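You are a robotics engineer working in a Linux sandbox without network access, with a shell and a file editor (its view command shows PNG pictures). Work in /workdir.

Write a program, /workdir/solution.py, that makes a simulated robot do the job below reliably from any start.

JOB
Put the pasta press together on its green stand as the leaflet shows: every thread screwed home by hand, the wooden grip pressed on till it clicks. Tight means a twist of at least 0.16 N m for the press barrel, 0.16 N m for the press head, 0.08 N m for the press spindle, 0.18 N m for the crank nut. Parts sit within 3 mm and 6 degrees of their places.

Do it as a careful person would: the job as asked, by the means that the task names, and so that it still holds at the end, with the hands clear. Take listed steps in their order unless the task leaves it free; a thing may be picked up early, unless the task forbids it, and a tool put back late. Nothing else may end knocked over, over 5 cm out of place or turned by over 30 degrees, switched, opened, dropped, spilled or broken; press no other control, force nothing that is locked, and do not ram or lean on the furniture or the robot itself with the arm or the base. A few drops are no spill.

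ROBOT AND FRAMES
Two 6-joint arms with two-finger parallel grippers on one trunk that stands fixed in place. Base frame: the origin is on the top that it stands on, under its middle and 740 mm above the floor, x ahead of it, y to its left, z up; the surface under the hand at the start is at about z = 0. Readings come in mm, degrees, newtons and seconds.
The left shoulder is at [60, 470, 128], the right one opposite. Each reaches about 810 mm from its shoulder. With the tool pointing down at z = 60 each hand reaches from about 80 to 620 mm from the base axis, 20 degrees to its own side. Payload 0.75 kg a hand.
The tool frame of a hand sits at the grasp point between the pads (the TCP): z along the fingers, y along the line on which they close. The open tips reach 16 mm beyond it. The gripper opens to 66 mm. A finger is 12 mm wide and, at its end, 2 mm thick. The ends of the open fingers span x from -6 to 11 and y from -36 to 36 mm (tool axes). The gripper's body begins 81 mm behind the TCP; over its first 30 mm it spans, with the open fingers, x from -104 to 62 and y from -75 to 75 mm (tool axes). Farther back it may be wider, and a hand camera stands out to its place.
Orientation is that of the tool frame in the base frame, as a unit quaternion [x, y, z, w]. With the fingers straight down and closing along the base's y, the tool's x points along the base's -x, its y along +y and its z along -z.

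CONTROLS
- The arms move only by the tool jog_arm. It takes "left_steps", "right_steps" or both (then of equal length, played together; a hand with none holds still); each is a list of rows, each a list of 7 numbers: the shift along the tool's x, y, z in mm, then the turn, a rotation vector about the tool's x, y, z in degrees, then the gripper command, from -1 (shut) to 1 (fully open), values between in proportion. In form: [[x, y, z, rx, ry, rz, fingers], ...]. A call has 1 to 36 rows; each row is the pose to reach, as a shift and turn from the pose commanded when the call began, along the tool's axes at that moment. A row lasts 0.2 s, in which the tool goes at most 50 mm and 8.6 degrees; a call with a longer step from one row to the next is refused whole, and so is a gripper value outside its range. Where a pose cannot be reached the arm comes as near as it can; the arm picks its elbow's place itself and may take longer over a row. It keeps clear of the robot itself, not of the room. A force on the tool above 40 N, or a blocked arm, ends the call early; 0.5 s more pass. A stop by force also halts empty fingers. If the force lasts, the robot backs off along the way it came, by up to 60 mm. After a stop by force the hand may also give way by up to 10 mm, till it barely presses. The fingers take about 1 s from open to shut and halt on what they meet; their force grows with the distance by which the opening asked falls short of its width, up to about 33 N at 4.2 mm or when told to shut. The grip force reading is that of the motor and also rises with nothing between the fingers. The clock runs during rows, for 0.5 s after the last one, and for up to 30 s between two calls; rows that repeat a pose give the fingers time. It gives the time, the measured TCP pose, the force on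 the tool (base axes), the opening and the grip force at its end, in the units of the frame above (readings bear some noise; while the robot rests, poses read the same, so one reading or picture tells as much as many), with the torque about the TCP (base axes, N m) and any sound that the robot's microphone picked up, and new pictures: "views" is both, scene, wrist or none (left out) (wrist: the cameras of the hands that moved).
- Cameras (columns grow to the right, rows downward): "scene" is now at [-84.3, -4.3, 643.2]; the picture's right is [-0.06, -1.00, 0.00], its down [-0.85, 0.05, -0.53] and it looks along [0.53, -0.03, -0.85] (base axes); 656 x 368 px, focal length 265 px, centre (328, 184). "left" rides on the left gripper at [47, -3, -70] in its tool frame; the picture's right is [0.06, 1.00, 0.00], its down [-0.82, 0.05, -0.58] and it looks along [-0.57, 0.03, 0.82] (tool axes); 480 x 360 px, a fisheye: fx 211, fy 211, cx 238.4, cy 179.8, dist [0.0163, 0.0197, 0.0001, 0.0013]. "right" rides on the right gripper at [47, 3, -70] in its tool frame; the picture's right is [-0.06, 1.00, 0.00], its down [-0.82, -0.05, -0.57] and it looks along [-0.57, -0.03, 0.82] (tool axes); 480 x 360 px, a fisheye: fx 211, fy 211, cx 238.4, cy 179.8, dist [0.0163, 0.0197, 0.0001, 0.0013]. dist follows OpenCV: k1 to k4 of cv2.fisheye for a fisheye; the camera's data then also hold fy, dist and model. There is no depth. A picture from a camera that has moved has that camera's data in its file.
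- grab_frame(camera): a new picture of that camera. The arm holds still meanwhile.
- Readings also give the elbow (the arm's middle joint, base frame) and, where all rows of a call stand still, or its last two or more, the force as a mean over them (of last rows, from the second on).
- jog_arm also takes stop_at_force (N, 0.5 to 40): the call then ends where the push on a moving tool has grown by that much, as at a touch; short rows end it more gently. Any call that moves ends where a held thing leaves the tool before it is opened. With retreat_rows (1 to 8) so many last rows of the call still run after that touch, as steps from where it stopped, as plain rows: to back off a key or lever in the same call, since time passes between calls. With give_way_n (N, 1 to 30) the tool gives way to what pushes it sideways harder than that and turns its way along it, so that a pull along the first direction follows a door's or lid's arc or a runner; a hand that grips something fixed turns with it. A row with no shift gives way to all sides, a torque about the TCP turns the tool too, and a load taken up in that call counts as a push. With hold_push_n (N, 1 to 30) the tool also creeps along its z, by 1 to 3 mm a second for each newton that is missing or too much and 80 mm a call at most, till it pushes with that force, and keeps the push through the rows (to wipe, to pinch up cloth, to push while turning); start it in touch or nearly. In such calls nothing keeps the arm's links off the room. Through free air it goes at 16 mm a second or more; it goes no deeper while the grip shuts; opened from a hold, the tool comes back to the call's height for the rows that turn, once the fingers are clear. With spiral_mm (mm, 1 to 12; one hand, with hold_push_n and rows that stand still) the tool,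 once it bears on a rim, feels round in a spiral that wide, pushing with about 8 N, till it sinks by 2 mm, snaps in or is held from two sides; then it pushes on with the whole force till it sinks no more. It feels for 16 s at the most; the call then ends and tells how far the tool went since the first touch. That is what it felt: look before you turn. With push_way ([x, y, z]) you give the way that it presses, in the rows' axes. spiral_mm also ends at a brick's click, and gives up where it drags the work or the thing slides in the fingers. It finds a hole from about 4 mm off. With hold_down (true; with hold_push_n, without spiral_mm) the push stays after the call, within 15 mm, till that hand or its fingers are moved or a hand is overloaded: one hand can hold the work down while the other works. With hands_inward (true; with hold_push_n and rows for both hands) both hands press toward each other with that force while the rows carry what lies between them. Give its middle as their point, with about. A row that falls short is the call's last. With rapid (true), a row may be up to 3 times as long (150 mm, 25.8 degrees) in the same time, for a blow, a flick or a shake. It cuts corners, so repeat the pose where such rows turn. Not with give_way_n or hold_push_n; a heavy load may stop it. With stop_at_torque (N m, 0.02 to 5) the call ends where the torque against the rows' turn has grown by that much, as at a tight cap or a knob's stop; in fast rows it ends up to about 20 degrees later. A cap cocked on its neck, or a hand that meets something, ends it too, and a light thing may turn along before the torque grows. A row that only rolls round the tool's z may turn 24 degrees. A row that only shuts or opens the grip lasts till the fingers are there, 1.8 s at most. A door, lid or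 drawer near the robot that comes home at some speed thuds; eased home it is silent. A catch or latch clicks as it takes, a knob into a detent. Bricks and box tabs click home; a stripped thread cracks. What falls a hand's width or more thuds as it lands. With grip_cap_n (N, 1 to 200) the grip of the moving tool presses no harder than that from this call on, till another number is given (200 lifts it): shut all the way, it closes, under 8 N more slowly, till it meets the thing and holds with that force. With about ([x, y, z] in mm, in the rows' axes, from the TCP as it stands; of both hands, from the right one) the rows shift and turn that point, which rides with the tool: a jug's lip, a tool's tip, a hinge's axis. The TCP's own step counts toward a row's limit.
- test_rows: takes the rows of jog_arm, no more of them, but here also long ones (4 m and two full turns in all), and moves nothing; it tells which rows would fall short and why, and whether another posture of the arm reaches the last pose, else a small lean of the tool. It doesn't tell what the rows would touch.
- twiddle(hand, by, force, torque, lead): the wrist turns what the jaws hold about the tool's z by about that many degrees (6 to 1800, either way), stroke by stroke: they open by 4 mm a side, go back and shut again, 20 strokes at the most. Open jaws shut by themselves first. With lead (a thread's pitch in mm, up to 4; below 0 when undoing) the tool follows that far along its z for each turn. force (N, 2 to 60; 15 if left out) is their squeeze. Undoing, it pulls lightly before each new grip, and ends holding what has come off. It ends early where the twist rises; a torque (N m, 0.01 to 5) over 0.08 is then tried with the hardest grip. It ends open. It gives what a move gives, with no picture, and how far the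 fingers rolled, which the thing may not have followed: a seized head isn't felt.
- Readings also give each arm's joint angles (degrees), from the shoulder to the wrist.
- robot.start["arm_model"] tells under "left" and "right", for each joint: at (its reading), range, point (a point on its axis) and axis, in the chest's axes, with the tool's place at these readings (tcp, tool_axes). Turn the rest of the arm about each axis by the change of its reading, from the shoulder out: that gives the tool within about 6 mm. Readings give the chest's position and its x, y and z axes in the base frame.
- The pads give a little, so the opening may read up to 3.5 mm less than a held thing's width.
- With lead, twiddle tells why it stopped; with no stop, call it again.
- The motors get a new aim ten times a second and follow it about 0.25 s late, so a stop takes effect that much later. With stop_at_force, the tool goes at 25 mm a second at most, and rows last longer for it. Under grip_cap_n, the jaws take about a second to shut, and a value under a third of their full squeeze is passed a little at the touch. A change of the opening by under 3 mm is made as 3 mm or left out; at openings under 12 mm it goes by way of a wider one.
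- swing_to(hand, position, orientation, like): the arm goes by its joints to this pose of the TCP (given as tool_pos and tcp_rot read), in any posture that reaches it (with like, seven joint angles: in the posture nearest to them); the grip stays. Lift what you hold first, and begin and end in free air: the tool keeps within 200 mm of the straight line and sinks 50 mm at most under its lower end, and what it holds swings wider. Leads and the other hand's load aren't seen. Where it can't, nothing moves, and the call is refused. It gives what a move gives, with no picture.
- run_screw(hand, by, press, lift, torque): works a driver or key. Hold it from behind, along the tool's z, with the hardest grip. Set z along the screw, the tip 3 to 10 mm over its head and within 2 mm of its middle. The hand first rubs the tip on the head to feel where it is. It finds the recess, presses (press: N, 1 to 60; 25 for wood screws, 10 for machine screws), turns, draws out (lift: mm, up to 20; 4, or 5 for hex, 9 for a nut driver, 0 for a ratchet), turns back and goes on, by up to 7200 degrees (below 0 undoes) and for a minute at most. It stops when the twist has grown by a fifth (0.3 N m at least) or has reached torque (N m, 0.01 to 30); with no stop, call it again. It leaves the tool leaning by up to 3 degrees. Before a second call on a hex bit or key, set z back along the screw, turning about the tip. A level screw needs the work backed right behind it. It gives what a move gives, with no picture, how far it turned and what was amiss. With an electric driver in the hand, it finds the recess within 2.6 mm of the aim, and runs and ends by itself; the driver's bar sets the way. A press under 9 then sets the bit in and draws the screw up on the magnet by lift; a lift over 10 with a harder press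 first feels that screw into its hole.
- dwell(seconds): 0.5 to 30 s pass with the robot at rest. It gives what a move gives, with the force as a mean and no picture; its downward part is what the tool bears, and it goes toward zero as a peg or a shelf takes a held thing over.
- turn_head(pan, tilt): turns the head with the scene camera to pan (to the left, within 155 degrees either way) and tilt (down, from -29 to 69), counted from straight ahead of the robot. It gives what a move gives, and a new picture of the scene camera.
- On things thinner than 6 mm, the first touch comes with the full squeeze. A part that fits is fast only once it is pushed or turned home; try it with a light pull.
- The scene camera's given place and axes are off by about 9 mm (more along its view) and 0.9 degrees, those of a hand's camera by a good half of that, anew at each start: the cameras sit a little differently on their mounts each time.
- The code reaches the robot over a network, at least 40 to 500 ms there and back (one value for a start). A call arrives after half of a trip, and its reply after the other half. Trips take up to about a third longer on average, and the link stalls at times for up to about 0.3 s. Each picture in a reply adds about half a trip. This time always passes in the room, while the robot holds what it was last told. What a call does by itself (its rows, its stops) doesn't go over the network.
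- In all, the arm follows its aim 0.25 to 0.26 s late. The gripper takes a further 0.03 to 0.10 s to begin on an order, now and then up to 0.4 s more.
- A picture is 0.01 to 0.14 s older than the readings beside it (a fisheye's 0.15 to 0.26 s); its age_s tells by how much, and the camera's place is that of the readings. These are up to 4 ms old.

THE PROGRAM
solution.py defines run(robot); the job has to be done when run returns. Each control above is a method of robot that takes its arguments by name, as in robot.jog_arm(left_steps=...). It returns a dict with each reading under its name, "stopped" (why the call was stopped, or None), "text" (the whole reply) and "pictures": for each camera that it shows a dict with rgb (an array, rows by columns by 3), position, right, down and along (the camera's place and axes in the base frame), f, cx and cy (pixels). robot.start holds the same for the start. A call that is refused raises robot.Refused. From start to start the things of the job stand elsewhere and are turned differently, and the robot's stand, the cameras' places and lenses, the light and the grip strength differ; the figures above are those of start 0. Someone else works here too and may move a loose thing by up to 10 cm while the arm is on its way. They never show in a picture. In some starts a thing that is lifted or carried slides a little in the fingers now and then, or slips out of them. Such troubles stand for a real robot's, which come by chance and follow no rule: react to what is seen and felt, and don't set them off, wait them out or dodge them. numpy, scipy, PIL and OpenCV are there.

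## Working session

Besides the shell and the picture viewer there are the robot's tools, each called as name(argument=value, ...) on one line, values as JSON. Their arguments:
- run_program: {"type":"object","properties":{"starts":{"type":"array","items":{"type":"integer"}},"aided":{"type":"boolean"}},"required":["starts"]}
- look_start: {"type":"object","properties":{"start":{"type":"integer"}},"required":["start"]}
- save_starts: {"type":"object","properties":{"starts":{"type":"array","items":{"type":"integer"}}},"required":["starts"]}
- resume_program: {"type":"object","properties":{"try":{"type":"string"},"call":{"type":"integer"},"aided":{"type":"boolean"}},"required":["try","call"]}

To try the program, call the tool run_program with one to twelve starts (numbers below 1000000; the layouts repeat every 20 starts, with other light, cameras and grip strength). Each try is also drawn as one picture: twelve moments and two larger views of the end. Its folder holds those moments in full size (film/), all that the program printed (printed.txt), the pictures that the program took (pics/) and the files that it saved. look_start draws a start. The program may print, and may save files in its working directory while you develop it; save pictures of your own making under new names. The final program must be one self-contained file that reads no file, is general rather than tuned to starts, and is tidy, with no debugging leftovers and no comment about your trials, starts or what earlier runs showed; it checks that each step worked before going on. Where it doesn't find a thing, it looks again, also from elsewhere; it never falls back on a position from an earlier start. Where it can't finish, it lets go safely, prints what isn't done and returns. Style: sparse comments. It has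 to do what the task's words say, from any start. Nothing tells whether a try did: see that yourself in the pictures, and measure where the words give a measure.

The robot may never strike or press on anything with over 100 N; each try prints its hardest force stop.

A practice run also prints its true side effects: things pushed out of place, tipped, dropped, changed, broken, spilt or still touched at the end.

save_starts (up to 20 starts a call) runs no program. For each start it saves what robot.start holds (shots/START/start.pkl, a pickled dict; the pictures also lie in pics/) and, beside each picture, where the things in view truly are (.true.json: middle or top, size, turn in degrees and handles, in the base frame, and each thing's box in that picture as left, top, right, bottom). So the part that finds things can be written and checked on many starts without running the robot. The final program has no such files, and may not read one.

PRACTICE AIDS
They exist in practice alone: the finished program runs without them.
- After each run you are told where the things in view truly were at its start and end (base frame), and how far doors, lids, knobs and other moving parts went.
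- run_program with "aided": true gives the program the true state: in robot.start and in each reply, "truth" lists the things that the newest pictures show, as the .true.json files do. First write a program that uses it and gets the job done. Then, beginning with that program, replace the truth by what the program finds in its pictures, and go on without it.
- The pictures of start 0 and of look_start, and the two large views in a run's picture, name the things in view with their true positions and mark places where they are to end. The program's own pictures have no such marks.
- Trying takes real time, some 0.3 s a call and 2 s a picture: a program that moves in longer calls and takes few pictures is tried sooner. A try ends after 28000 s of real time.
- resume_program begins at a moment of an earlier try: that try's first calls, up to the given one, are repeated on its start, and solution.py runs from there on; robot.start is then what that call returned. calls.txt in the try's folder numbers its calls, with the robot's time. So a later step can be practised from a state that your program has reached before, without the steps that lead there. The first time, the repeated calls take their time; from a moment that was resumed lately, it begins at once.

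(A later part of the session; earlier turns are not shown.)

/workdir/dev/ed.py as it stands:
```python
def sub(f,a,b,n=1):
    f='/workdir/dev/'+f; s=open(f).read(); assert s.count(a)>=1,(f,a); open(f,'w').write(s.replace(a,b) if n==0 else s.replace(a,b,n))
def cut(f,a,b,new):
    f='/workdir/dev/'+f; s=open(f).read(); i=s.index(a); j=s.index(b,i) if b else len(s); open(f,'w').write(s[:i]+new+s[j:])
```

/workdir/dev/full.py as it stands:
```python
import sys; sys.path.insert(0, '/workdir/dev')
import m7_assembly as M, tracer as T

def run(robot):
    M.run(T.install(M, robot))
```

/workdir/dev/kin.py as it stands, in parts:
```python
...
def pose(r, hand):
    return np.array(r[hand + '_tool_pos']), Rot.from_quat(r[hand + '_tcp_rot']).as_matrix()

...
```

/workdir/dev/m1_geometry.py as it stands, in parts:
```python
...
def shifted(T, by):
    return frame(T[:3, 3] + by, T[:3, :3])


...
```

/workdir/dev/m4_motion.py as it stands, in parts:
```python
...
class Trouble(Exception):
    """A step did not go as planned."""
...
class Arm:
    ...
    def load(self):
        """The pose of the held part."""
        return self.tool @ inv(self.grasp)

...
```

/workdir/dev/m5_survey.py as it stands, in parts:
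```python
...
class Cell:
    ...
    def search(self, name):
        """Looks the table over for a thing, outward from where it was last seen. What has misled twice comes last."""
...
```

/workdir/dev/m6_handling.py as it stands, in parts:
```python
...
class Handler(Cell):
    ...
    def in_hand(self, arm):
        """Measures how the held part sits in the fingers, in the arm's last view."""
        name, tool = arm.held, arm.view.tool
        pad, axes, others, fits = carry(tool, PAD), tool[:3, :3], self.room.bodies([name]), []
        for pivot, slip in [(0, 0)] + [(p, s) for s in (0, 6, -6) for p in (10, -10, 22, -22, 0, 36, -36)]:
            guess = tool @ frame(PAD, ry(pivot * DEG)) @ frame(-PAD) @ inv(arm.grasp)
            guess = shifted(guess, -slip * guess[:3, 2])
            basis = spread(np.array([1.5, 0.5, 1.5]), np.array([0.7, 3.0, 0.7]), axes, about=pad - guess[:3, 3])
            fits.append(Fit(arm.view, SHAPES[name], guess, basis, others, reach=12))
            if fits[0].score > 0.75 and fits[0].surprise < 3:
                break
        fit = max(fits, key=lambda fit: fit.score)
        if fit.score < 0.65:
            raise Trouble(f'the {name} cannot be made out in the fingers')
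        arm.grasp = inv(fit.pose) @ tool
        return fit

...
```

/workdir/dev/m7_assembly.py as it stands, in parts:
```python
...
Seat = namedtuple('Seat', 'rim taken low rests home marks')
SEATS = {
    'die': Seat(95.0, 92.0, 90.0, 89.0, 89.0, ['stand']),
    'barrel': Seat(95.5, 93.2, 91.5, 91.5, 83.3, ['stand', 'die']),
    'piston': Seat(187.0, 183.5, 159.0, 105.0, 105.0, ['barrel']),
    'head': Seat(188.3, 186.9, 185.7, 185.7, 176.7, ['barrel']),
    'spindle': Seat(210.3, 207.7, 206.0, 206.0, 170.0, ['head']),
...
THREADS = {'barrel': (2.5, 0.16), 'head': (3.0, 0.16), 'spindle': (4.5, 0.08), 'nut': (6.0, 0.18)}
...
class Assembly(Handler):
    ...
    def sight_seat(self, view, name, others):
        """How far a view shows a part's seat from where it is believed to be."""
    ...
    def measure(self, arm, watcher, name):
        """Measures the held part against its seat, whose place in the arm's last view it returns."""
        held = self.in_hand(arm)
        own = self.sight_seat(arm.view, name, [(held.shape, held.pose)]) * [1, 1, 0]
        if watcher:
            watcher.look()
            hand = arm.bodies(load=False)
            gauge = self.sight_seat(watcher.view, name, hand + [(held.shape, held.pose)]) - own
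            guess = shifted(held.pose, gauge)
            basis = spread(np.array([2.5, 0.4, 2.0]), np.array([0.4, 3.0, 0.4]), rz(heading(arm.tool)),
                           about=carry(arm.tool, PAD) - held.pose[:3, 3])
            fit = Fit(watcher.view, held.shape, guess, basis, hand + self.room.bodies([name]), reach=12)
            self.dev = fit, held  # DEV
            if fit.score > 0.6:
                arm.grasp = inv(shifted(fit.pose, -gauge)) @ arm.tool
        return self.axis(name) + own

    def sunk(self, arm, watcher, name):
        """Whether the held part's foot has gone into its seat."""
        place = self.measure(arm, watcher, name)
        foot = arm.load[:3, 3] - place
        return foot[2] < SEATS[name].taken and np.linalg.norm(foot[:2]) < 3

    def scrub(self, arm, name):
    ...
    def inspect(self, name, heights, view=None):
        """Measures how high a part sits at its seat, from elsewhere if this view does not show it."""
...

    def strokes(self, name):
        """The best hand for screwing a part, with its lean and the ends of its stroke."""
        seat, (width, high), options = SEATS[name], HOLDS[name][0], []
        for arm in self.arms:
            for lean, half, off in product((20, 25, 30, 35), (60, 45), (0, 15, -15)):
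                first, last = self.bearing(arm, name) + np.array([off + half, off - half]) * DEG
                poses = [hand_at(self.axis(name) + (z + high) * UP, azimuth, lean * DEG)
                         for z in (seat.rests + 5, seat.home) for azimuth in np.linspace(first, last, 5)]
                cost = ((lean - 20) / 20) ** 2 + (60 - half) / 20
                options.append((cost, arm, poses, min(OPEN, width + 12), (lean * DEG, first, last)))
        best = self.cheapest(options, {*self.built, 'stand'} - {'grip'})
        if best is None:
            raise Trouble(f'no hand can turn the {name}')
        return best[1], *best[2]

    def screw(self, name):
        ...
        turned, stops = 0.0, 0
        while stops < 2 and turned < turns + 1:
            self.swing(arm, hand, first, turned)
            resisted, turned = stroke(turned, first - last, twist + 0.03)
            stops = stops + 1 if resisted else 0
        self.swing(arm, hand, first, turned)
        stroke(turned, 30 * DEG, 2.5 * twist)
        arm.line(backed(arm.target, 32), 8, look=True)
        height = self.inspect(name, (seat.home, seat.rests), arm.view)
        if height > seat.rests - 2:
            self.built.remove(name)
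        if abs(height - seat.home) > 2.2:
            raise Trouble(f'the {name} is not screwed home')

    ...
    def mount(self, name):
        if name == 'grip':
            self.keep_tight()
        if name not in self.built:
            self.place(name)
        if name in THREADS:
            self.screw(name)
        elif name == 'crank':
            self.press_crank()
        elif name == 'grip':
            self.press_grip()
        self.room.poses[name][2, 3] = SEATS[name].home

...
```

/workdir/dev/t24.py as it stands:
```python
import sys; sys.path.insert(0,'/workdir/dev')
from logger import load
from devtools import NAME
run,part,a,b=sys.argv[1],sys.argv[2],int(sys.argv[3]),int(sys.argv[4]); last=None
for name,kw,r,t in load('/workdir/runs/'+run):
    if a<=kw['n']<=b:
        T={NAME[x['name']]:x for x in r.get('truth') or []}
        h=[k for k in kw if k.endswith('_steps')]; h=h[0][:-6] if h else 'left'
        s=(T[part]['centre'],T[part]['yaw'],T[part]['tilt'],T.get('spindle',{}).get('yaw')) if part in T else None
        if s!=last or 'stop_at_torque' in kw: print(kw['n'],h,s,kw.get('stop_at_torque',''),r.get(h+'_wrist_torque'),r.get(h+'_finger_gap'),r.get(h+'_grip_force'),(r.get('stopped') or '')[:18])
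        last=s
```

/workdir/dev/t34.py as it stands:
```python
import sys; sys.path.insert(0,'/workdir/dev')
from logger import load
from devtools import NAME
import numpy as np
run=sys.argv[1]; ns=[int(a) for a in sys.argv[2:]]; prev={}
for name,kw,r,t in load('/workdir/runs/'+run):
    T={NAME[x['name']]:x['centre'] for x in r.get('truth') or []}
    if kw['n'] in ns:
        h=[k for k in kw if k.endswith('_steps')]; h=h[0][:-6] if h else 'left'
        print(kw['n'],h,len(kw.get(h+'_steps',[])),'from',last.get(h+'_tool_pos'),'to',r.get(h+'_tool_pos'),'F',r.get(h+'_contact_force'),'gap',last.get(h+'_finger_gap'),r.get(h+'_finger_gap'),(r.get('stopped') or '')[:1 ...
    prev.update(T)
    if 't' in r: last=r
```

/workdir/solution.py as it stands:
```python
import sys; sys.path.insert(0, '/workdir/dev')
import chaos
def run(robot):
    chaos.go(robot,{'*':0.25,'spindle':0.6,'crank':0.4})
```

```bash
cd /workdir; ls -d runs/04[4-8]*; grep -n "head" runs/045_start114/trace.txt | grep -v "  seat" | cut -c1-175 | sed -n 1,60p; diff dev/old/c/m7_assembly.py dev/old/d/m7_assembly.py | head -80
```

```text
runs/044_start108
runs/045_start109
runs/045_start113
runs/045_start114
runs/045_start115
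runs/045_start116
runs/045_start117
runs/045_start118
runs/045_start119
runs/046_start118
runs/047_start118
runs/048_start120
runs/048_start121
runs/048_start135
1:23 80s survey {'leaflet': [523.0, 51.0], 'stand': [297.0, 27.0], 'barrel': [298.0, 321.0], 'crank': [174.0, -64.0], 'piston': [62.0, 59.0], 'holder': [366.0, -123.0], 'head'
21:44 131s  sunk False head -62 aim z 87.9
26:46 139s  sunk True head -62 aim z 87.1
57:87 230s  sunk True head -107 aim z 87.9
92:159 404s  sunk True head -63 aim z 180.6
95:164 420s MOUNT head
96:164 420s pick head left [347.3 217.8  -0.6] tilt 0.0 q [ 45.9   9.8 121.8 -13.   36.2  40.6]
97:165 425s   confirm head 0.89 [0.7 0.1 0.1]
98:166 427s   confirm head 0.84 [-0.1  0.3  0.8]
99:171 436s   in hand head 0.79 n322 s0.6 pad [-0.9  0.1  9.8] lean 14 foot [ 36.8 194.9  51.6] tilt 0.5 F [ 0.3 -0.  -6.9] true [336.0, 224.0, 68.0] y-87 t0
100:171 436s picked head left lean 15 steep 15 open 66.0 gap 56.2 force 29.4 pad [-0.9  0.1  9.8] lean now 14
101:173 449s   in hand head 0.79 n320 s0.4 pad [-0.7  0.1  9.6] lean 14 foot [ -0.5   0.2 206.7] tilt 1.1 F [ 4.2 -8.4 -0.1] true [301.0, 30.0, 225.0] y-135 t1
105:176 451s   in hand head 0.77 n319 s0.7 pad [-0.7  0.   9.6] lean 14 foot [  0.5  -0.2 201.7] tilt 0.5 F [ 4.4 -8.2  0. ] true [302.0, 29.0, 219.0] y-135 t0
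110:186 462s   in hand head 0.76 n320 s0.6 pad [-0.6  0.1  9.9] lean 15 foot [ -1.4   0.6 185.5] tilt 0.3 F [ 2.6 -5.1  2. ] true [300.0, 30.0, 203.0] y-136 t0
114:187 462s  sunk False head -63 aim z 182.7
115:188 470s   in hand head 0.77 n320 s1.6 pad [-0.4  0.   9.8] lean 15 foot [ -1.4   0.5 185.5] tilt 0.1 F [ 1.7 -2.7 -4.7] true [300.0, 30.0, 203.0] y-136 t0
119:189 470s  sunk False head -63 aim z 182.8
120:190 473s   in hand head 0.81 n318 s2.3 pad [-0.5 -0.   9.9] lean 15 foot [ -1.1   1.8 211.8] tilt 0.6 F [-3.2  6.6 -6.5] true [300.0, 31.0, 229.0] y-136 t0
124:193 475s   in hand head 0.76 n317 s2.4 pad [-0.5  0.   9.9] lean 15 foot [ -0.7   0.5 198.3] tilt 0.4 F [ 4.1 -8.3 -0.1] true [301.0, 30.0, 215.0] y-136 t0
129:203 486s   in hand head 0.77 n319 s2.1 pad [-0.6  0.1 10.1] lean 16 foot [ -1.3   0.7 185.5] tilt 0.3 F [ 3.2 -5.   3. ] true [300.0, 30.0, 203.0] y-137 t0
133:204 486s  sunk False head -63 aim z 183.2
134:205 494s   in hand head 0.76 n317 s4.2 pad [-0.5  0.1 10.1] lean 16 foot [ -1.6   1.  185.5] tilt 0.3 F [ 1.  -1.4 -2.2] true [300.0, 30.0, 203.0] y-137 t0
138:206 494s  sunk False head -63 aim z 182.4
139:207 498s   in hand head 0.79 n316 s1.3 pad [-0.6  0.1 10.1] lean 16 foot [ -2.    2.  211.7] tilt 0.9 F [-3.1  6.3 -6.3] true [299.0, 31.0, 229.0] y-137 t1
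143:210 501s   in hand head 0.75 n317 s2.6 pad [-0.5  0.1 10.1] lean 16 foot [ -1.5   0.9 199.4] tilt 0.9 F [ 3.9 -8.8 -1.1] true [300.0, 30.0, 216.0] y-137 t1
148:222 514s   in hand head 0.78 n317 s2.9 pad [ 0.7 -0.2 10.2] lean 17 foot [ -1.2   0.6 185.7] tilt 0.2 F [ 2.5 -4.5  4.5] true [300.0, 30.0, 203.0] y-137 t0
152:223 514s  sunk False head -62 aim z 182.0
153:224 522s   in hand head 0.77 n317 s1.3 pad [ 0.7 -0.2 10.3] lean 18 foot [ -1.2   0.6 185.7] tilt 0.3 F [ 0.6 -0.5 -3.9] true [300.0, 30.0, 203.0] y-138 t0
157:225 522s  sunk False head -63 aim z 180.9
158:226 526s   in hand head 0.78 n319 s3.0 pad [ 0.7 -0.2 10.1] lean 19 foot [ -2.5   1.9 212.8] tilt 2.0 F [-3.4  6.1 -6. ] true [299.0, 31.0, 229.0] y-138 t0
162:229 528s   in hand head 0.77 n317 s1.1 pad [ 0.7 -0.2 10.3] lean 17 foot [ -2.7   0.1 195.7] tilt 0.2 F [ 4.5 -7.8 -1.1] true [299.0, 30.0, 213.0] y-138 t0
167:244 545s   in hand head 0.80 n310 s3.7 pad [-0.4  0.1 10.6] lean 19 foot [ -1.2   0.4 185.2] tilt 0.0 F [-0.2 -0.2 16.2] true [300.0, 30.0, 202.0] y-137 t0
171:245 545s  sunk False head -62 aim z 171.1
172:246 554s   in hand head 0.78 n316 s1.1 pad [-0.4  0.1 10.4] lean 19 foot [ -1.2   0.5 185.3] tilt 0.4 F [-1.   1.2 16.1] true [300.0, 30.0, 202.0] y-138 t0
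176:247 554s  sunk False head -63 aim z 170.2
177:248 558s   in hand head 0.79 n286 s6.6 pad [-5.9  1.5 17.9] lean 19 foot [ -1.5   0.8 185.9] tilt 2.7 F [ -0.2   0.7 -16.6] true [300.0, 30.0, 203.0] y-138 t0
182:255 564s   in hand head 0.74 n273 s3.4 pad [-7.4  2.  21.9] lean 16 foot [  0.3  -0.9 192.1] tilt 1.7 F [-2.2  5.4 -5.6] true [301.0, 29.0, 208.0] y-137 t2
186:262 572s TROUBLE in play : the head has slid far in the fingers
187:265 577s TROUBLE in play : the head slipped out of the fingers
188:268 584s MOUNT head
189:270 594s   sight head 0.90 n173 [ -1.   -0.6 184. ] tilt 0.3 true [300.0, 30.0, 202.0] y-143 t0
190:270 594s strokes head left [  20.    -2.3 -122.3]
202:324 734s   sight head 0.85 n272 [ -1.5  -0.3 176.1] tilt 0.1 true [300.0, 30.0, 194.0] y-138 t0
203:324 734s DONE head true [300.0, 30.0, 194.0] y-138 t0
230:364 830s  sunk True head -32 aim z 203.0
272:467 1101s  sunk True head 95 aim z 236.2
302:501 1177s  sunk True head 64 aim z 248.3
350:629 1483s  sunk False head 67 aim z 257.1
355:631 1491s  sunk False head 67 aim z 256.2
369:646 1507s  sunk True head 67 aim z 258.0
6,8c6,8
< # In the leaflet's order. Heights of each part's foot: where it meets its seat, where the hand lets go of it,
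< # where it then rests, and at home; and the parts that show where the seat is.
< Seat = namedtuple('Seat', 'rim low rests home marks')
---
> # In the leaflet's order. Heights of each part's foot: where it meets its seat, where it has surely gone in, where the
> # hand lets go of it, where it then rests, and at home; and the parts that show where the seat is.
> Seat = namedtuple('Seat', 'rim taken low rests home marks')
10,17c10,17
<     'die': Seat(95.0, 90.0, 89.0, 89.0, ['stand']),
<     'barrel': Seat(95.5, 91.5, 91.5, 83.3, ['stand', 'die']),
<     'piston': Seat(187.0, 159.0, 105.0, 105.0, ['barrel']),
<     'head': Seat(188.3, 185.7, 185.7, 176.7, ['barrel']),
<     'spindle': Seat(210.3, 206.0, 206.0, 170.0, ['head']),
<     'crank': Seat(240.3, 235.0, 234.0, 229.0, ['head', 'spindle']),
<     'nut': Seat(254.3, 248.5, 248.4, 241.0, ['head', 'spindle']),
<     'grip': Seat(263.0, 250.0, 242.3, 241.2, ['crank']),
---
>     'die': Seat(95.0, 92.0, 90.0, 89.0, 89.0, ['stand']),
>     'barrel': Seat(95.5, 93.2, 91.5, 91.5, 83.3, ['stand', 'die']),
>     'piston': Seat(187.0, 183.5, 159.0, 105.0, 105.0, ['barrel']),
>     'head': Seat(188.3, 186.9, 185.7, 185.7, 176.7, ['barrel']),
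>     'spindle': Seat(210.3, 207.7, 206.0, 206.0, 170.0, ['head']),
>     'crank': Seat(240.3, 237.1, 235.0, 234.0, 229.0, ['head', 'spindle']),
>     'nut': Seat(254.3, 250.8, 248.5, 248.4, 241.0, ['head', 'spindle']),
>     'grip': Seat(263.0, 259.8, 250.0, 242.3, 241.2, ['crank']),
28a29,34
>     def __init__(self, robot):
>         super().__init__(robot)
>         self.square, self.slack = 0.0, 0.0
> 
>     radii, deeper = (1.0, 1.7, 2.4), 2.0
> 
89c95
<             self.dev = fit, held
---
>             self.dev = fit, held  # DEV
96c102
<         seat, place = SEATS[name], self.measure(arm, watcher, name)
---
>         place = self.measure(arm, watcher, name)
98c104
<         return foot[2] < seat.rim - min(0.6 * (seat.rim - seat.low), 3.2) and np.linalg.norm(foot[:2]) < 3
---
>         return foot[2] < SEATS[name].taken and np.linalg.norm(foot[:2]) < 3
100,108c106,135
<     def scrub(self, arm, name, T):
<         """Bears lightly on the seat's rim and feels round for the way in."""
<         path = slide(arm.target, T, 1e9) * 30
<         for i, pose in enumerate(path):
<             radius = 2.4 * min((i + 1) / 24, (29 - i) / 5)
<             twist = 6 * DEG * np.sin(0.45 * i) * radius / 2.4 * (name == 'crank')
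<             path[i] = (arm.links.inverse(spun(pose, self.axis(name), twist))
<                        + arm.steer(arm.foot, radius * np.array([np.cos(0.8 * i), np.sin(0.8 * i)])))
<         arm.play(path, look=True)
---
>     def scrub(self, arm, name):
>         """Bears on the seat's rim and feels round in widening circles, until the part sinks."""
>         T, square = arm.target, name == 'crank'
>         for radius in self.radii:
>             T = shifted(T, -(0.4 if square else self.deeper) * UP)
>             arm.play([arm.links.inverse(spun(T, self.axis(name), 2.5 * DEG * radius * np.sin(a / 1.5) * square))
>                       + arm.steer(arm.foot, radius * np.array([np.cos(a), np.sin(a)])) for a in np.arange(12) * np.pi / 4])
>             if arm.load[2, 3] < SEATS[name].taken - 0.5:
>                 break
>         arm.follow([T], look=True)
> 
>     def peck(self, arm, watcher, name, yaw, offset):
>         """Lowers the held part onto its seat, off by this much. Returns whether it has gone in."""
>         def hand(z):
>             return frame(place + z * UP, rz(yaw)) @ arm.grasp
> 
>         seat, place = SEATS[name], self.measure(arm, watcher, name)
>         if strain(arm, [hand(seat.rim)]) == np.inf:
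>             raise Trouble(f'the {name} has turned in the fingers')
>         arm.line(hand(seat.rim + 14), 5)
>         arm.settle(hand(seat.rim + 13), arm.foot, 2.0, 3.5)
>         arm.look()
>         place = self.measure(arm, watcher, name) + rz(heading(arm.tool)) @ [*offset, 0]
>         arm.settle(hand(arm.load[2, 3]), arm.foot, 1.5, 3.5)
```

```bash
cd /workdir/dev; cat > t43.py <<'EOF'
import glob,re,numpy as np,sys
from collections import defaultdict
np.set_printoptions(precision=1,suppress=True,linewidth=200)
S=defaultdict(list); half=dict(die=8,barrel=52.5,piston=31,head=17,spindle=42.3,nut=7,grip=26,crank=17)
num=lambda s:[float(x) for x in re.findall(r'-?\d+\.?\d*',s)]
for run in sorted(sum((glob.glob(f'/workdir/runs/{p}*') for p in sys.argv[1:]),[])):
    L=open(run+'/trace.txt').readlines()
    for i,l in enumerate(L):
        if '  in hand' in l: name=l.split()[4]; own=l
        if '  side' in l and 'true' in own:
            f=lambda s:num(re.search(r'foot \[(.*?)\]',s).group(1)); z=num(re.search(r'true \[(.*?)\]',own).group(1))[2]-half[name]
            S[name].append((f(own)[2]-z,f(l)[2]-z,float(l.split()[3]),float(l.split()[5][1:]),' sunk ' in L[i+1],int(run[-3:]),int(l.split()[0])))
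for k,v in S.items():
    A=np.array(v); A=A[A[:,4]>0]; print(k,len(A),'own',np.percentile(A[:,0],[0,5,50,95,100]),'side',np.percentile(A[:,1],[0,5,50,95,100]),'score',np.percentile(A[:,2]*100,[0,5,50]))
A=np.array(S['head']); A=A[A[:,4]>0]; print(A[np.argsort(-np.abs(A[:,1]+.6))][:14]*[1,1,100,1,1,1,1])
EOF
python3 t43.py 043 045 049 050 054; grep "side" ../runs/045_start114/trace.txt | sed -n 10,16p | cut -c1-150; cd ..; python3 - <<'EOF'
import cv2,numpy as np
cv2.imwrite('/workdir/v/a.png',np.vstack([np.hstack([cv2.imread(f'/workdir/runs/{r}/m_{n}.png') for r,n in row]) for row in ((('045_start114',187),('045_start114',223)),(('054_start147',251),('054_start148',182)))]))
EOF
```

```text
die 43 own [-1.7 -1.4 -0.8 -0.2  0. ] side [-5.5 -4.4 -1.1 -0.4  0. ] score [59.  66.7 90. ]
barrel 42 own [-1.2 -1.1 -0.3  0.7  1.4] side [-1.8 -0.7 -0.4 -0.   0.6] score [87. 90. 93.]
piston 62 own [-2.1 -1.3 -0.4  0.3  0.9] side [-1.4 -0.7  0.1  0.8  0.9] score [77. 81. 90.]
head 50 own [-0.8 -0.8 -0.4  0.4  0.8] side [-2.5 -2.4 -1.   4.3  5.5] score [65. 74. 82.]
spindle 36 own [-1.2 -1.  -0.   0.7  1. ] side [-1.5 -0.5  0.5  0.9  1.6] score [73.  78.8 87. ]
crank 65 own [-1.9 -1.3 -0.3  0.8 20. ] side [-0.7  0.1  0.9  1.9 21.5] score [66.  75.2 87. ]
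nut 61 own [-1.3 -0.1  0.7  1.4  1.9] side [-1.6 -1.4 -0.3  0.6  0.7] score [66. 71. 87.]
grip 56 own [-1.2 -0.9 -0.1  0.7  0.9] side [-1.5 -1.2 -0.5  0.2  0.4] score [71.  79.2 91. ]
[[  0.3   5.5  82.    2.8   1.  114.  247. ]
 [  0.2   5.5  82.    2.8   1.  114.  245. ]
 [ -0.3   4.3  81.    2.5   1.  114.  223. ]
 [ -0.3   4.2  81.    2.4   1.  114.  225. ]
 [ -0.5   3.9  81.    2.4   1.  114.  206. ]
 [ -0.5   3.7  82.    2.3   1.  114.  204. ]
 [ -0.5   2.6  83.    1.8   1.  114.  189. ]
 [ -0.5   1.6  83.    1.3   1.  114.  187. ]
 [ -0.2  -2.5  90.    1.5   1.  109.  206. ]
 [ -0.6  -2.4  77.    1.7   1.  107.  198. ]
 [ -0.6  -2.4  84.    1.3   1.  115.  193. ]
 [  0.   -2.3  83.    1.4   1.  129.  226. ]
 [  0.3  -2.2  87.    1.5   1.  116.  217. ]
 [ -0.2  -2.2  79.    1.4   1.  142.  214. ]]
159 404s   side 0.99 n60 s0.7 foot [ -0.    0.3 182.3] tilt 0.3 pad [ 0.3 -0.  45.5] lean 30
174 449s   side 0.98 n113 s0.8 foot [  0.4   0.3 207.2] tilt 1.2 pad [-0.4  0.3  9.2] lean 14
177 451s   side 0.91 n108 s0.8 foot [  1.2  -0.6 201.1] tilt 1.0 pad [-1.1  0.4 10.1] lean 15
187 462s   side 0.83 n77 s1.3 foot [ -0.3  -0.2 187.6] tilt 1.5 pad [-1.4  0.3  7.8] lean 16
189 470s   side 0.83 n76 s1.8 foot [ -0.1  -0.2 188.6] tilt 1.6 pad [-1.4  0.3  6.7] lean 17
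191 473s   side 0.96 n108 s1.8 foot [  0.1   1.  215.2] tilt 1.3 pad [-1.5  0.3  6.5] lean 16
194 475s   side 0.89 n104 s1.7 foot [  0.4  -0.1 201.1] tilt 1.3 pad [-1.6  0.4  7.1] lean 16
```

View /workdir/v/a.png

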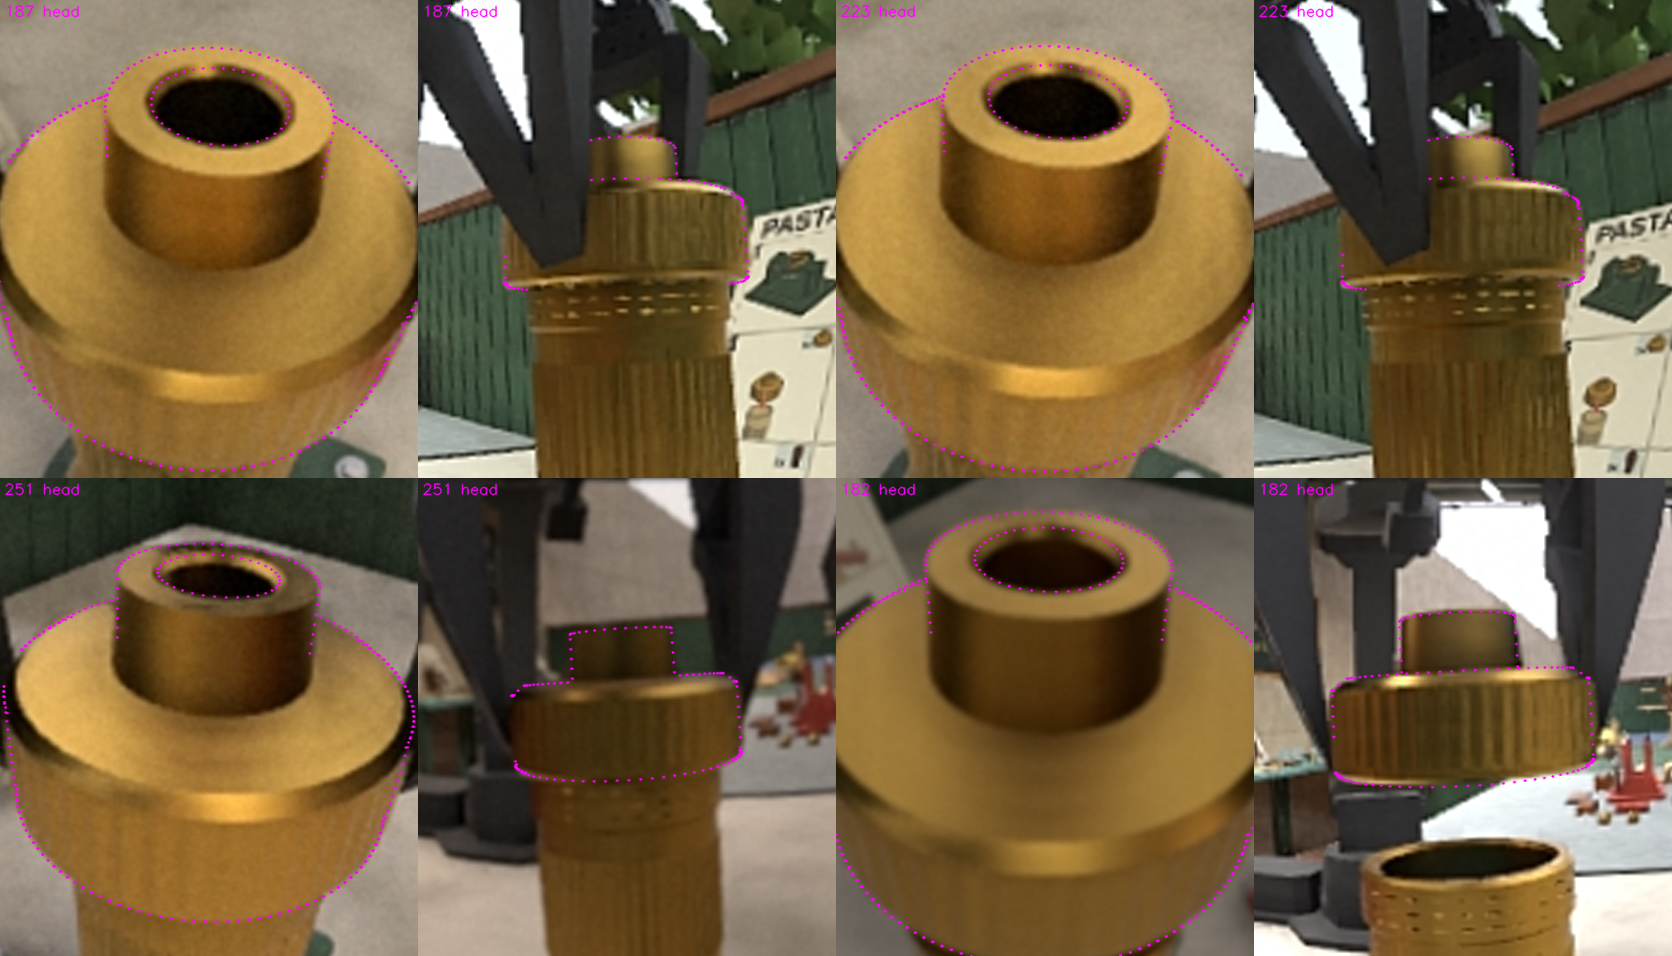

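```bash
cd /workdir/dev; python3 - <<'EOF'
from ed import *
sub('m7_assembly.py','''                arm.grasp = inv(shifted(fit.pose, -gauge)) @ arm.tool
''','''                pose = shifted(fit.pose, -gauge)
                pose[2, 3] = (pose[2, 3] + held.pose[2, 3]) / 2
                arm.grasp = inv(pose) @ arm.tool
''')
sub('m7_assembly.py','''        """Whether the held part's foot has gone into its seat."""
        place = self.measure(arm, watcher, name)
        foot = arm.load[:3, 3] - place
        return foot[2] < SEATS[name].taken and np.linalg.norm(foot[:2]) < 3
''','''        """Whether the held part's foot has gone into its seat; off the middle it has to be deeper."""
        place = self.measure(arm, watcher, name)
        foot = arm.load[:3, 3] - place
        aside = np.linalg.norm(foot[:2])
        return aside < 3 and foot[2] + 0.7 * max(0, aside - 1.3) < SEATS[name].taken
''')
sub('m7_assembly.py',"Seat(188.3, 186.9,","Seat(188.3, 186.6,")
sub('m7_assembly.py',"Seat(254.3, 250.8,","Seat(254.3, 251.2,")
sub('m7_assembly.py',"Seat(95.0, 92.0,","Seat(95.0, 92.4,")
sub('m6_handling.py',"        if fit.score < 0.65:\n            raise Trouble(f'the {name} cannot be made out in","        if fit.score < 0.6:\n            raise Trouble(f'the {name} cannot be made out in")
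EOF
python3 t34.py 054_start150 612 613 614 615 616 617 618; python3 t24.py 054_start149 holder 0 700; grep -n "DROP\|thud" ../runs/054_start149/trace.txt | cut -c1-100
```

```text
612 left 19 from [353.2, 82.0, 263.7] to [351.2, 82.8, 260.1] F [0.4, 0.3, 2.7] gap 24.8 23.2 stopped in row 16 (left hand): the torque grew by the amount asked; the commanded pose is now the measured one {}
613 left 1 from [351.2, 82.8, 260.1] to [353.6, 83.8, 262.4] F [-1.2, 1.1, -3.0] gap 23.2 36.2  {}
614 left 15 from [353.6, 83.8, 262.4] to [352.0, 83.2, 272.1] F [-2.7, 5.9, -4.3] gap 36.2 36.2  {}
615 left 1 from [352.0, 83.2, 272.1] to [354.4, 81.1, 263.4] F [-0.2, 1.1, 0.2] gap 36.2 36.2  {}
616 left 1 from [354.4, 81.1, 263.4] to [351.5, 79.9, 260.4] F [1.2, -2.0, 1.7] gap 36.2 36.2  {}
617 left 1 from [351.5, 79.9, 260.4] to [351.1, 82.0, 258.8] F [-0.9, 3.6, -0.3] gap 36.2 28.8  {}
618 left 1 from [351.1, 82.0, 258.8] to [351.1, 82.0, 258.8] F [-2.5, 3.3, -2.2] gap 28.8 42.8  {}
0 left ([370.0, -70.0, 16.0], -90.0, 0, -136.0)  [-0.03, 0.0, 0.01] 65.9 0.1 
75 left ([348.0, -77.0, 17.0], -99.0, 1, -136.0)  [0.09, 0.03, -0.1] 58.2 0.0 
76 left ([348.0, -77.0, 16.0], -99.0, 0, -136.0)  [0.11, 0.03, -0.1] 0.0 23.2 
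103 right ([347.0, -76.0, 16.0], -99.0, 0, -136.0)  [0.16, 0.0, 0.1] 62.0 0.0 
134 left ([347.0, -76.0, 16.0], -99.0, 0, -136.0) 0.19 [0.01, -0.28, 0.06] 44.7 32.9 
138 left ([347.0, -76.0, 16.0], -99.0, 0, -136.0) 0.19 [-0.26, -0.49, 0.06] 44.7 33.2 
142 left ([347.0, -76.0, 16.0], -99.0, 0, -136.0) 0.19 [-0.21, -0.54, 0.06] 44.7 33.2 
146 left ([347.0, -76.0, 16.0], -99.0, 0, -136.0) 0.19 [-0.23, -0.35, 0.08] 44.7 33.3 
150 left ([347.0, -76.0, 16.0], -99.0, 0, -136.0) 0.19 [-0.01, -0.25, 0.13] 44.7 33.0 
154 left ([347.0, -76.0, 16.0], -99.0, 0, -136.0) 0.19 [-0.04, -0.28, 0.06] 44.7 33.2 
158 left ([347.0, -76.0, 16.0], -99.0, 0, -136.0) 0.19 [-0.32, -0.39, 0.07] 44.5 32.9 
162 left ([347.0, -76.0, 16.0], -99.0, 0, -136.0) 0.19 [-0.32, 0.21, -0.19] 44.2 32.6 stopped in row 7 (
168 left ([347.0, -76.0, 16.0], -99.0, 0, -136.0) 0.19 [-0.53, 0.12, -0.32] 43.3 31.7 stopped in row 3 (
172 left ([347.0, -76.0, 16.0], -99.0, 0, -136.0) 0.4 [-0.29, 0.12, -0.19] 43.4 30.1 stopped in row 4 (
258 left ([347.0, -76.0, 16.0], -99.0, 0, -136.0) 0.19 [-0.34, -0.45, 0.06] 57.3 33.4 
262 left ([347.0, -76.0, 16.0], -99.0, 0, -136.0) 0.19 [-0.03, -0.26, 0.07] 56.8 32.8 
266 left ([347.0, -76.0, 16.0], -99.0, 0, -136.0) 0.19 [-0.25, -0.35, 0.04] 56.6 31.9 
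270 left ([347.0, -76.0, 16.0], -99.0, 0, -136.0) 0.19 [-0.18, -0.28, 0.07] 55.9 32.3 
274 left ([347.0, -76.0, 16.0], -99.0, 0, -136.0) 0.19 [-0.2, -0.32, 0.08] 55.9 32.9 
278 left ([347.0, -76.0, 16.0], -99.0, 0, -136.0) 0.19 [-0.09, -0.3, 0.09] 55.9 33.0 
282 left ([347.0, -76.0, 16.0], -99.0, 0, -136.0) 0.19 [-0.2, -0.31, 0.09] 55.9 32.3 
286 left ([347.0, -76.0, 16.0], -99.0, 0, -136.0) 0.19 [-0.05, -0.33, 0.06] 55.9 32.5 
290 left ([347.0, -76.0, 16.0], -99.0, 0, -136.0) 0.19 [-0.06, 0.39, -0.4] 55.9 31.8 stopped in row 17 
296 left ([347.0, -76.0, 16.0], -99.0, 0, -136.0) 0.19 [-0.56, 0.03, -0.31] 57.8 32.7 stopped in row 3 (
300 left ([347.0, -76.0, 16.0], -99.0, 0, -136.0) 0.4 [-0.47, 0.03, -0.34] 57.7 33.0 stopped in row 3 (
308 left ([347.0, -76.0, 16.0], -99.0, 0, -47.0)  [0.03, 0.02, -0.06] 23.9 32.4 
309 left ([347.0, -76.0, 16.0], -99.0, 0, -48.0)  [-0.07, -0.08, 0.05] 23.9 32.7 
310 left ([347.0, -76.0, 16.0], -99.0, 0, 41.0)  [0.07, -0.05, -0.04] 37.9 0.0 
311 left ([347.0, -76.0, 16.0], -99.0, 0, -139.0)  [-0.08, 0.02, 0.03] 0.0 26.4 
328 left ([347.0, -76.0, 16.0], -99.0, 0, 28.0)  [-0.02, -0.05, -0.02] 23.9 33.0 
335 left ([347.0, -76.0, 16.0], -99.0, 0, 29.0)  [0.04, 0.08, 0.1] 23.9 33.4 
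336 left ([347.0, -76.0, 16.0], -99.0, 0, 28.0)  [0.04, 0.05, 0.06] 23.9 33.0 
338 left ([347.0, -76.0, 16.0], -99.0, 0, 29.0)  [0.06, 0.04, 0.07] 23.9 33.3 
349 left ([347.0, -76.0, 16.0], -99.0, 0, -91.0) 0.11 [-0.2, -0.32, 0.08] 23.9 33.3 
353 left ([347.0, -76.0, 16.0], -99.0, 0, 148.0) 0.11 [-0.14, -0.26, 0.06] 23.9 33.2 
354 left ([347.0, -76.0, 16.0], -99.0, 0, 147.0)  [-0.07, -0.04, -0.01] 36.0 0.1 
357 left ([347.0, -76.0, 16.0], -99.0, 0, 27.0) 0.11 [-0.19, -0.31, 0.06] 23.9 32.8 
360 left ([347.0, -76.0, 16.0], -99.0, 0, 25.0)  [-0.1, -0.04, -0.04] 24.1 33.3 
361 left ([347.0, -76.0, 16.0], -99.0, 0, -96.0) 0.11 [-0.1, -0.41, 0.08] 24.1 33.1 
364 left ([347.0, -76.0, 16.0], -99.0, 0, -102.0)  [0.19, 0.07, 0.03] 23.9 33.1 
365 left ([347.0, -76.0, 16.0], -99.0, 0, 137.0) 0.11 [-0.17, -0.3, 0.05] 23.9 33.2 
370 left ([347.0, -76.0, 16.0], -99.0, 0, 16.0) 0.11 [-0.02, -0.34, 0.01] 24.1 33.6 
374 left ([347.0, -76.0, 16.0], -99.0, 0, -105.0) 0.11 [-0.07, -0.21, 0.06] 23.9 32.9 
378 left ([347.0, -76.0, 16.0], -99.0, 0, 135.0) 0.11 [-0.1, -0.28, 0.08] 23.9 32.7 
382 left ([347.0, -76.0, 16.0], -99.0, 0, 15.0) 0.11 [-0.17, -0.37, 0.07] 23.9 32.7 
383 left ([347.0, -76.0, 16.0], -99.0, 0, 14.0)  [-0.12, -0.06, 0.03] 36.0 0.1 
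386 left ([347.0, -76.0, 16.0], -99.0, 0, -107.0) 0.11 [-0.13, -0.3, 0.04] 23.9 33.1 
390 left ([347.0, -76.0, 16.0], -99.0, 0, 132.0) 0.11 [-0.1, -0.35, 0.05] 23.9 33.4 
393 left ([347.0, -76.0, 16.0], -99.0, 0, 131.0)  [-0.13, 0.03, -0.06] 23.9 32.9 
394 left ([347.0, -76.0, 16.0], -99.0, 0, 10.0) 0.11 [-0.18, -0.27, 0.02] 23.9 32.9 
398 left ([347.0, -76.0, 16.0], -99.0, 0, -110.0) 0.11 [-0.18, -0.27, 0.04] 23.9 32.6 
402 left ([347.0, -76.0, 16.0], -99.0, 0, -140.0) 0.11 [-0.28, 0.17, -0.16] 24.1 33.0 stopped in row 6 (
408 left ([347.0, -76.0, 16.0], -99.0, 0, -145.0) 0.11 [-0.33, 0.01, -0.22] 23.9 32.7 stopped in row 3 (
412 left ([347.0, -76.0, 16.0], -99.0, 0, -152.0) 0.2 [-0.24, -0.07, -0.19] 23.9 33.2 stopped in row 3 (
490 left ([347.0, -76.0, 16.0], -99.0, 0, -152.0) 0.21 [-0.05, -0.01, 0.08] 23.2 33.1 
494 left ([347.0, -76.0, 16.0], -99.0, 0, -152.0) 0.21 [-0.16, -0.26, 0.05] 24.6 33.1 
498 left ([347.0, -76.0, 16.0], -99.0, 0, -152.0) 0.21 [-0.03, -0.17, 0.08] 24.6 33.1 
502 left ([347.0, -76.0, 16.0], -99.0, 0, -152.0) 0.21 [-0.23, -0.25, 0.05] 23.2 32.7 
506 left ([347.0, -76.0, 16.0], -99.0, 0, -152.0) 0.21 [-0.03, -0.11, 0.06] 24.5 32.4 
511 left ([347.0, -76.0, 16.0], -99.0, 0, -152.0) 0.21 [0.0, -0.19, 0.06] 24.9 33.1 
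515 left ([347.0, -76.0, 16.0], -99.0, 0, -152.0) 0.21 [-0.11, -0.07, 0.03] 23.2 33.4 
519 left ([347.0, -76.0, 16.0], -99.0, 0, -152.0) 0.21 [-0.06, -0.27, 0.06] 24.6 33.0 
523 left ([347.0, -76.0, 16.0], -99.0, 0, -152.0) 0.21 [-0.08, -0.19, 0.05] 24.8 32.9 
527 left ([347.0, -76.0, 16.0], -99.0, 0, -152.0) 0.21 [0.04, -0.01, 0.09] 23.2 33.0 
531 left ([347.0, -76.0, 16.0], -99.0, 0, -152.0) 0.21 [-0.08, -0.12, 0.09] 24.6 33.0 
535 left ([347.0, -76.0, 16.0], -99.0, 0, -152.0) 0.21 [0.01, -0.18, 0.06] 24.8 33.2 
539 left ([347.0, -76.0, 16.0], -99.0, 0, -152.0) 0.21 [-0.06, -0.23, 0.08] 23.2 32.6 
543 left ([347.0, -76.0, 16.0], -99.0, 0, -152.0) 0.21 [-0.08, -0.2, 0.08] 24.6 32.7 
547 left ([347.0, -76.0, 16.0], -99.0, 0, -152.0) 0.21 [-0.03, -0.21, 0.07] 24.8 33.1 
551 left ([347.0, -76.0, 16.0], -99.0, 0, -152.0) 0.21 [0.07, -0.19, 0.09] 23.2 32.9 
555 left ([347.0, -76.0, 16.0], -99.0, 0, -152.0) 0.21 [-0.18, -0.21, 0.06] 24.5 32.5 
559 left ([347.0, -76.0, 16.0], -99.0, 0, -152.0) 0.21 [-0.15, -0.27, 0.11] 24.8 33.3 
563 left ([347.0, -76.0, 16.0], -99.0, 0, -151.0) 0.21 [-0.42, 0.15, -0.22] 23.2 33.1 stopped in row 4 (
569 left ([347.0, -76.0, 16.0], -99.0, 0, -153.0) 0.21 [-0.42, 0.07, -0.19] 23.2 33.0 stopped in row 4 (
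573 left ([347.0, -76.0, 16.0], -99.0, 0, -152.0) 0.44999999999999996 [-0.26, 0.06, -0.2] 23.4 33.8 stopped in row 6 (
604 right ([347.0, -76.0, 16.0], -99.0, 0, -153.0)  [-0.11, 0.01, 0.01] 23.1 33.2 
17:46 156s   text heard: thud
18:46 156s DROP die [320.9  80.  142.3]
30:59 195s DROP barrel [215.2 254.4 141.8]
40:75 244s DROP barrel [360.5  56.5 204.8]
182:310 816s   text heard: thud
183:310 816s DROP spindle [174.  195.7 222.7]
```

```bash
cd /workdir/dev; python3 - <<'EOF'
from ed import *
sub('m7_assembly.py','''        height = self.inspect(name, (seat.home, seat.rests), arm.view)
        if height > seat.rests - 2:
''','''        height = self.gauge(name, arm.view)
        if height > seat.rests - 2:
''')
sub('m7_assembly.py','''    def strokes(self, name):''','''    def gauge(self, name, view=None):
        """Measures how high a part sits on its thread."""
        seat = SEATS[name]
        return self.inspect(name, np.linspace(seat.home, seat.rests, int((seat.rests - seat.home) / 5) + 2), view)

    def strokes(self, name):''')
sub('m7_assembly.py','''            self.place(name)
        if name in THREADS:
''','''            self.place(name)
        elif name in THREADS:
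            self.gauge(name)
        if name in THREADS:
''')
sub('m7_assembly.py',"gauge = self.sight_seat(","bias = self.sight_seat(")
sub('m7_assembly.py',"shifted(held.pose, gauge)","shifted(held.pose, bias)")
sub('m7_assembly.py',"shifted(fit.pose, -gauge)","shifted(fit.pose, -bias)")
EOF
cd ..; cp dev/full.py solution.py; python3 -c "import solution"
```

```text
(no output)
```

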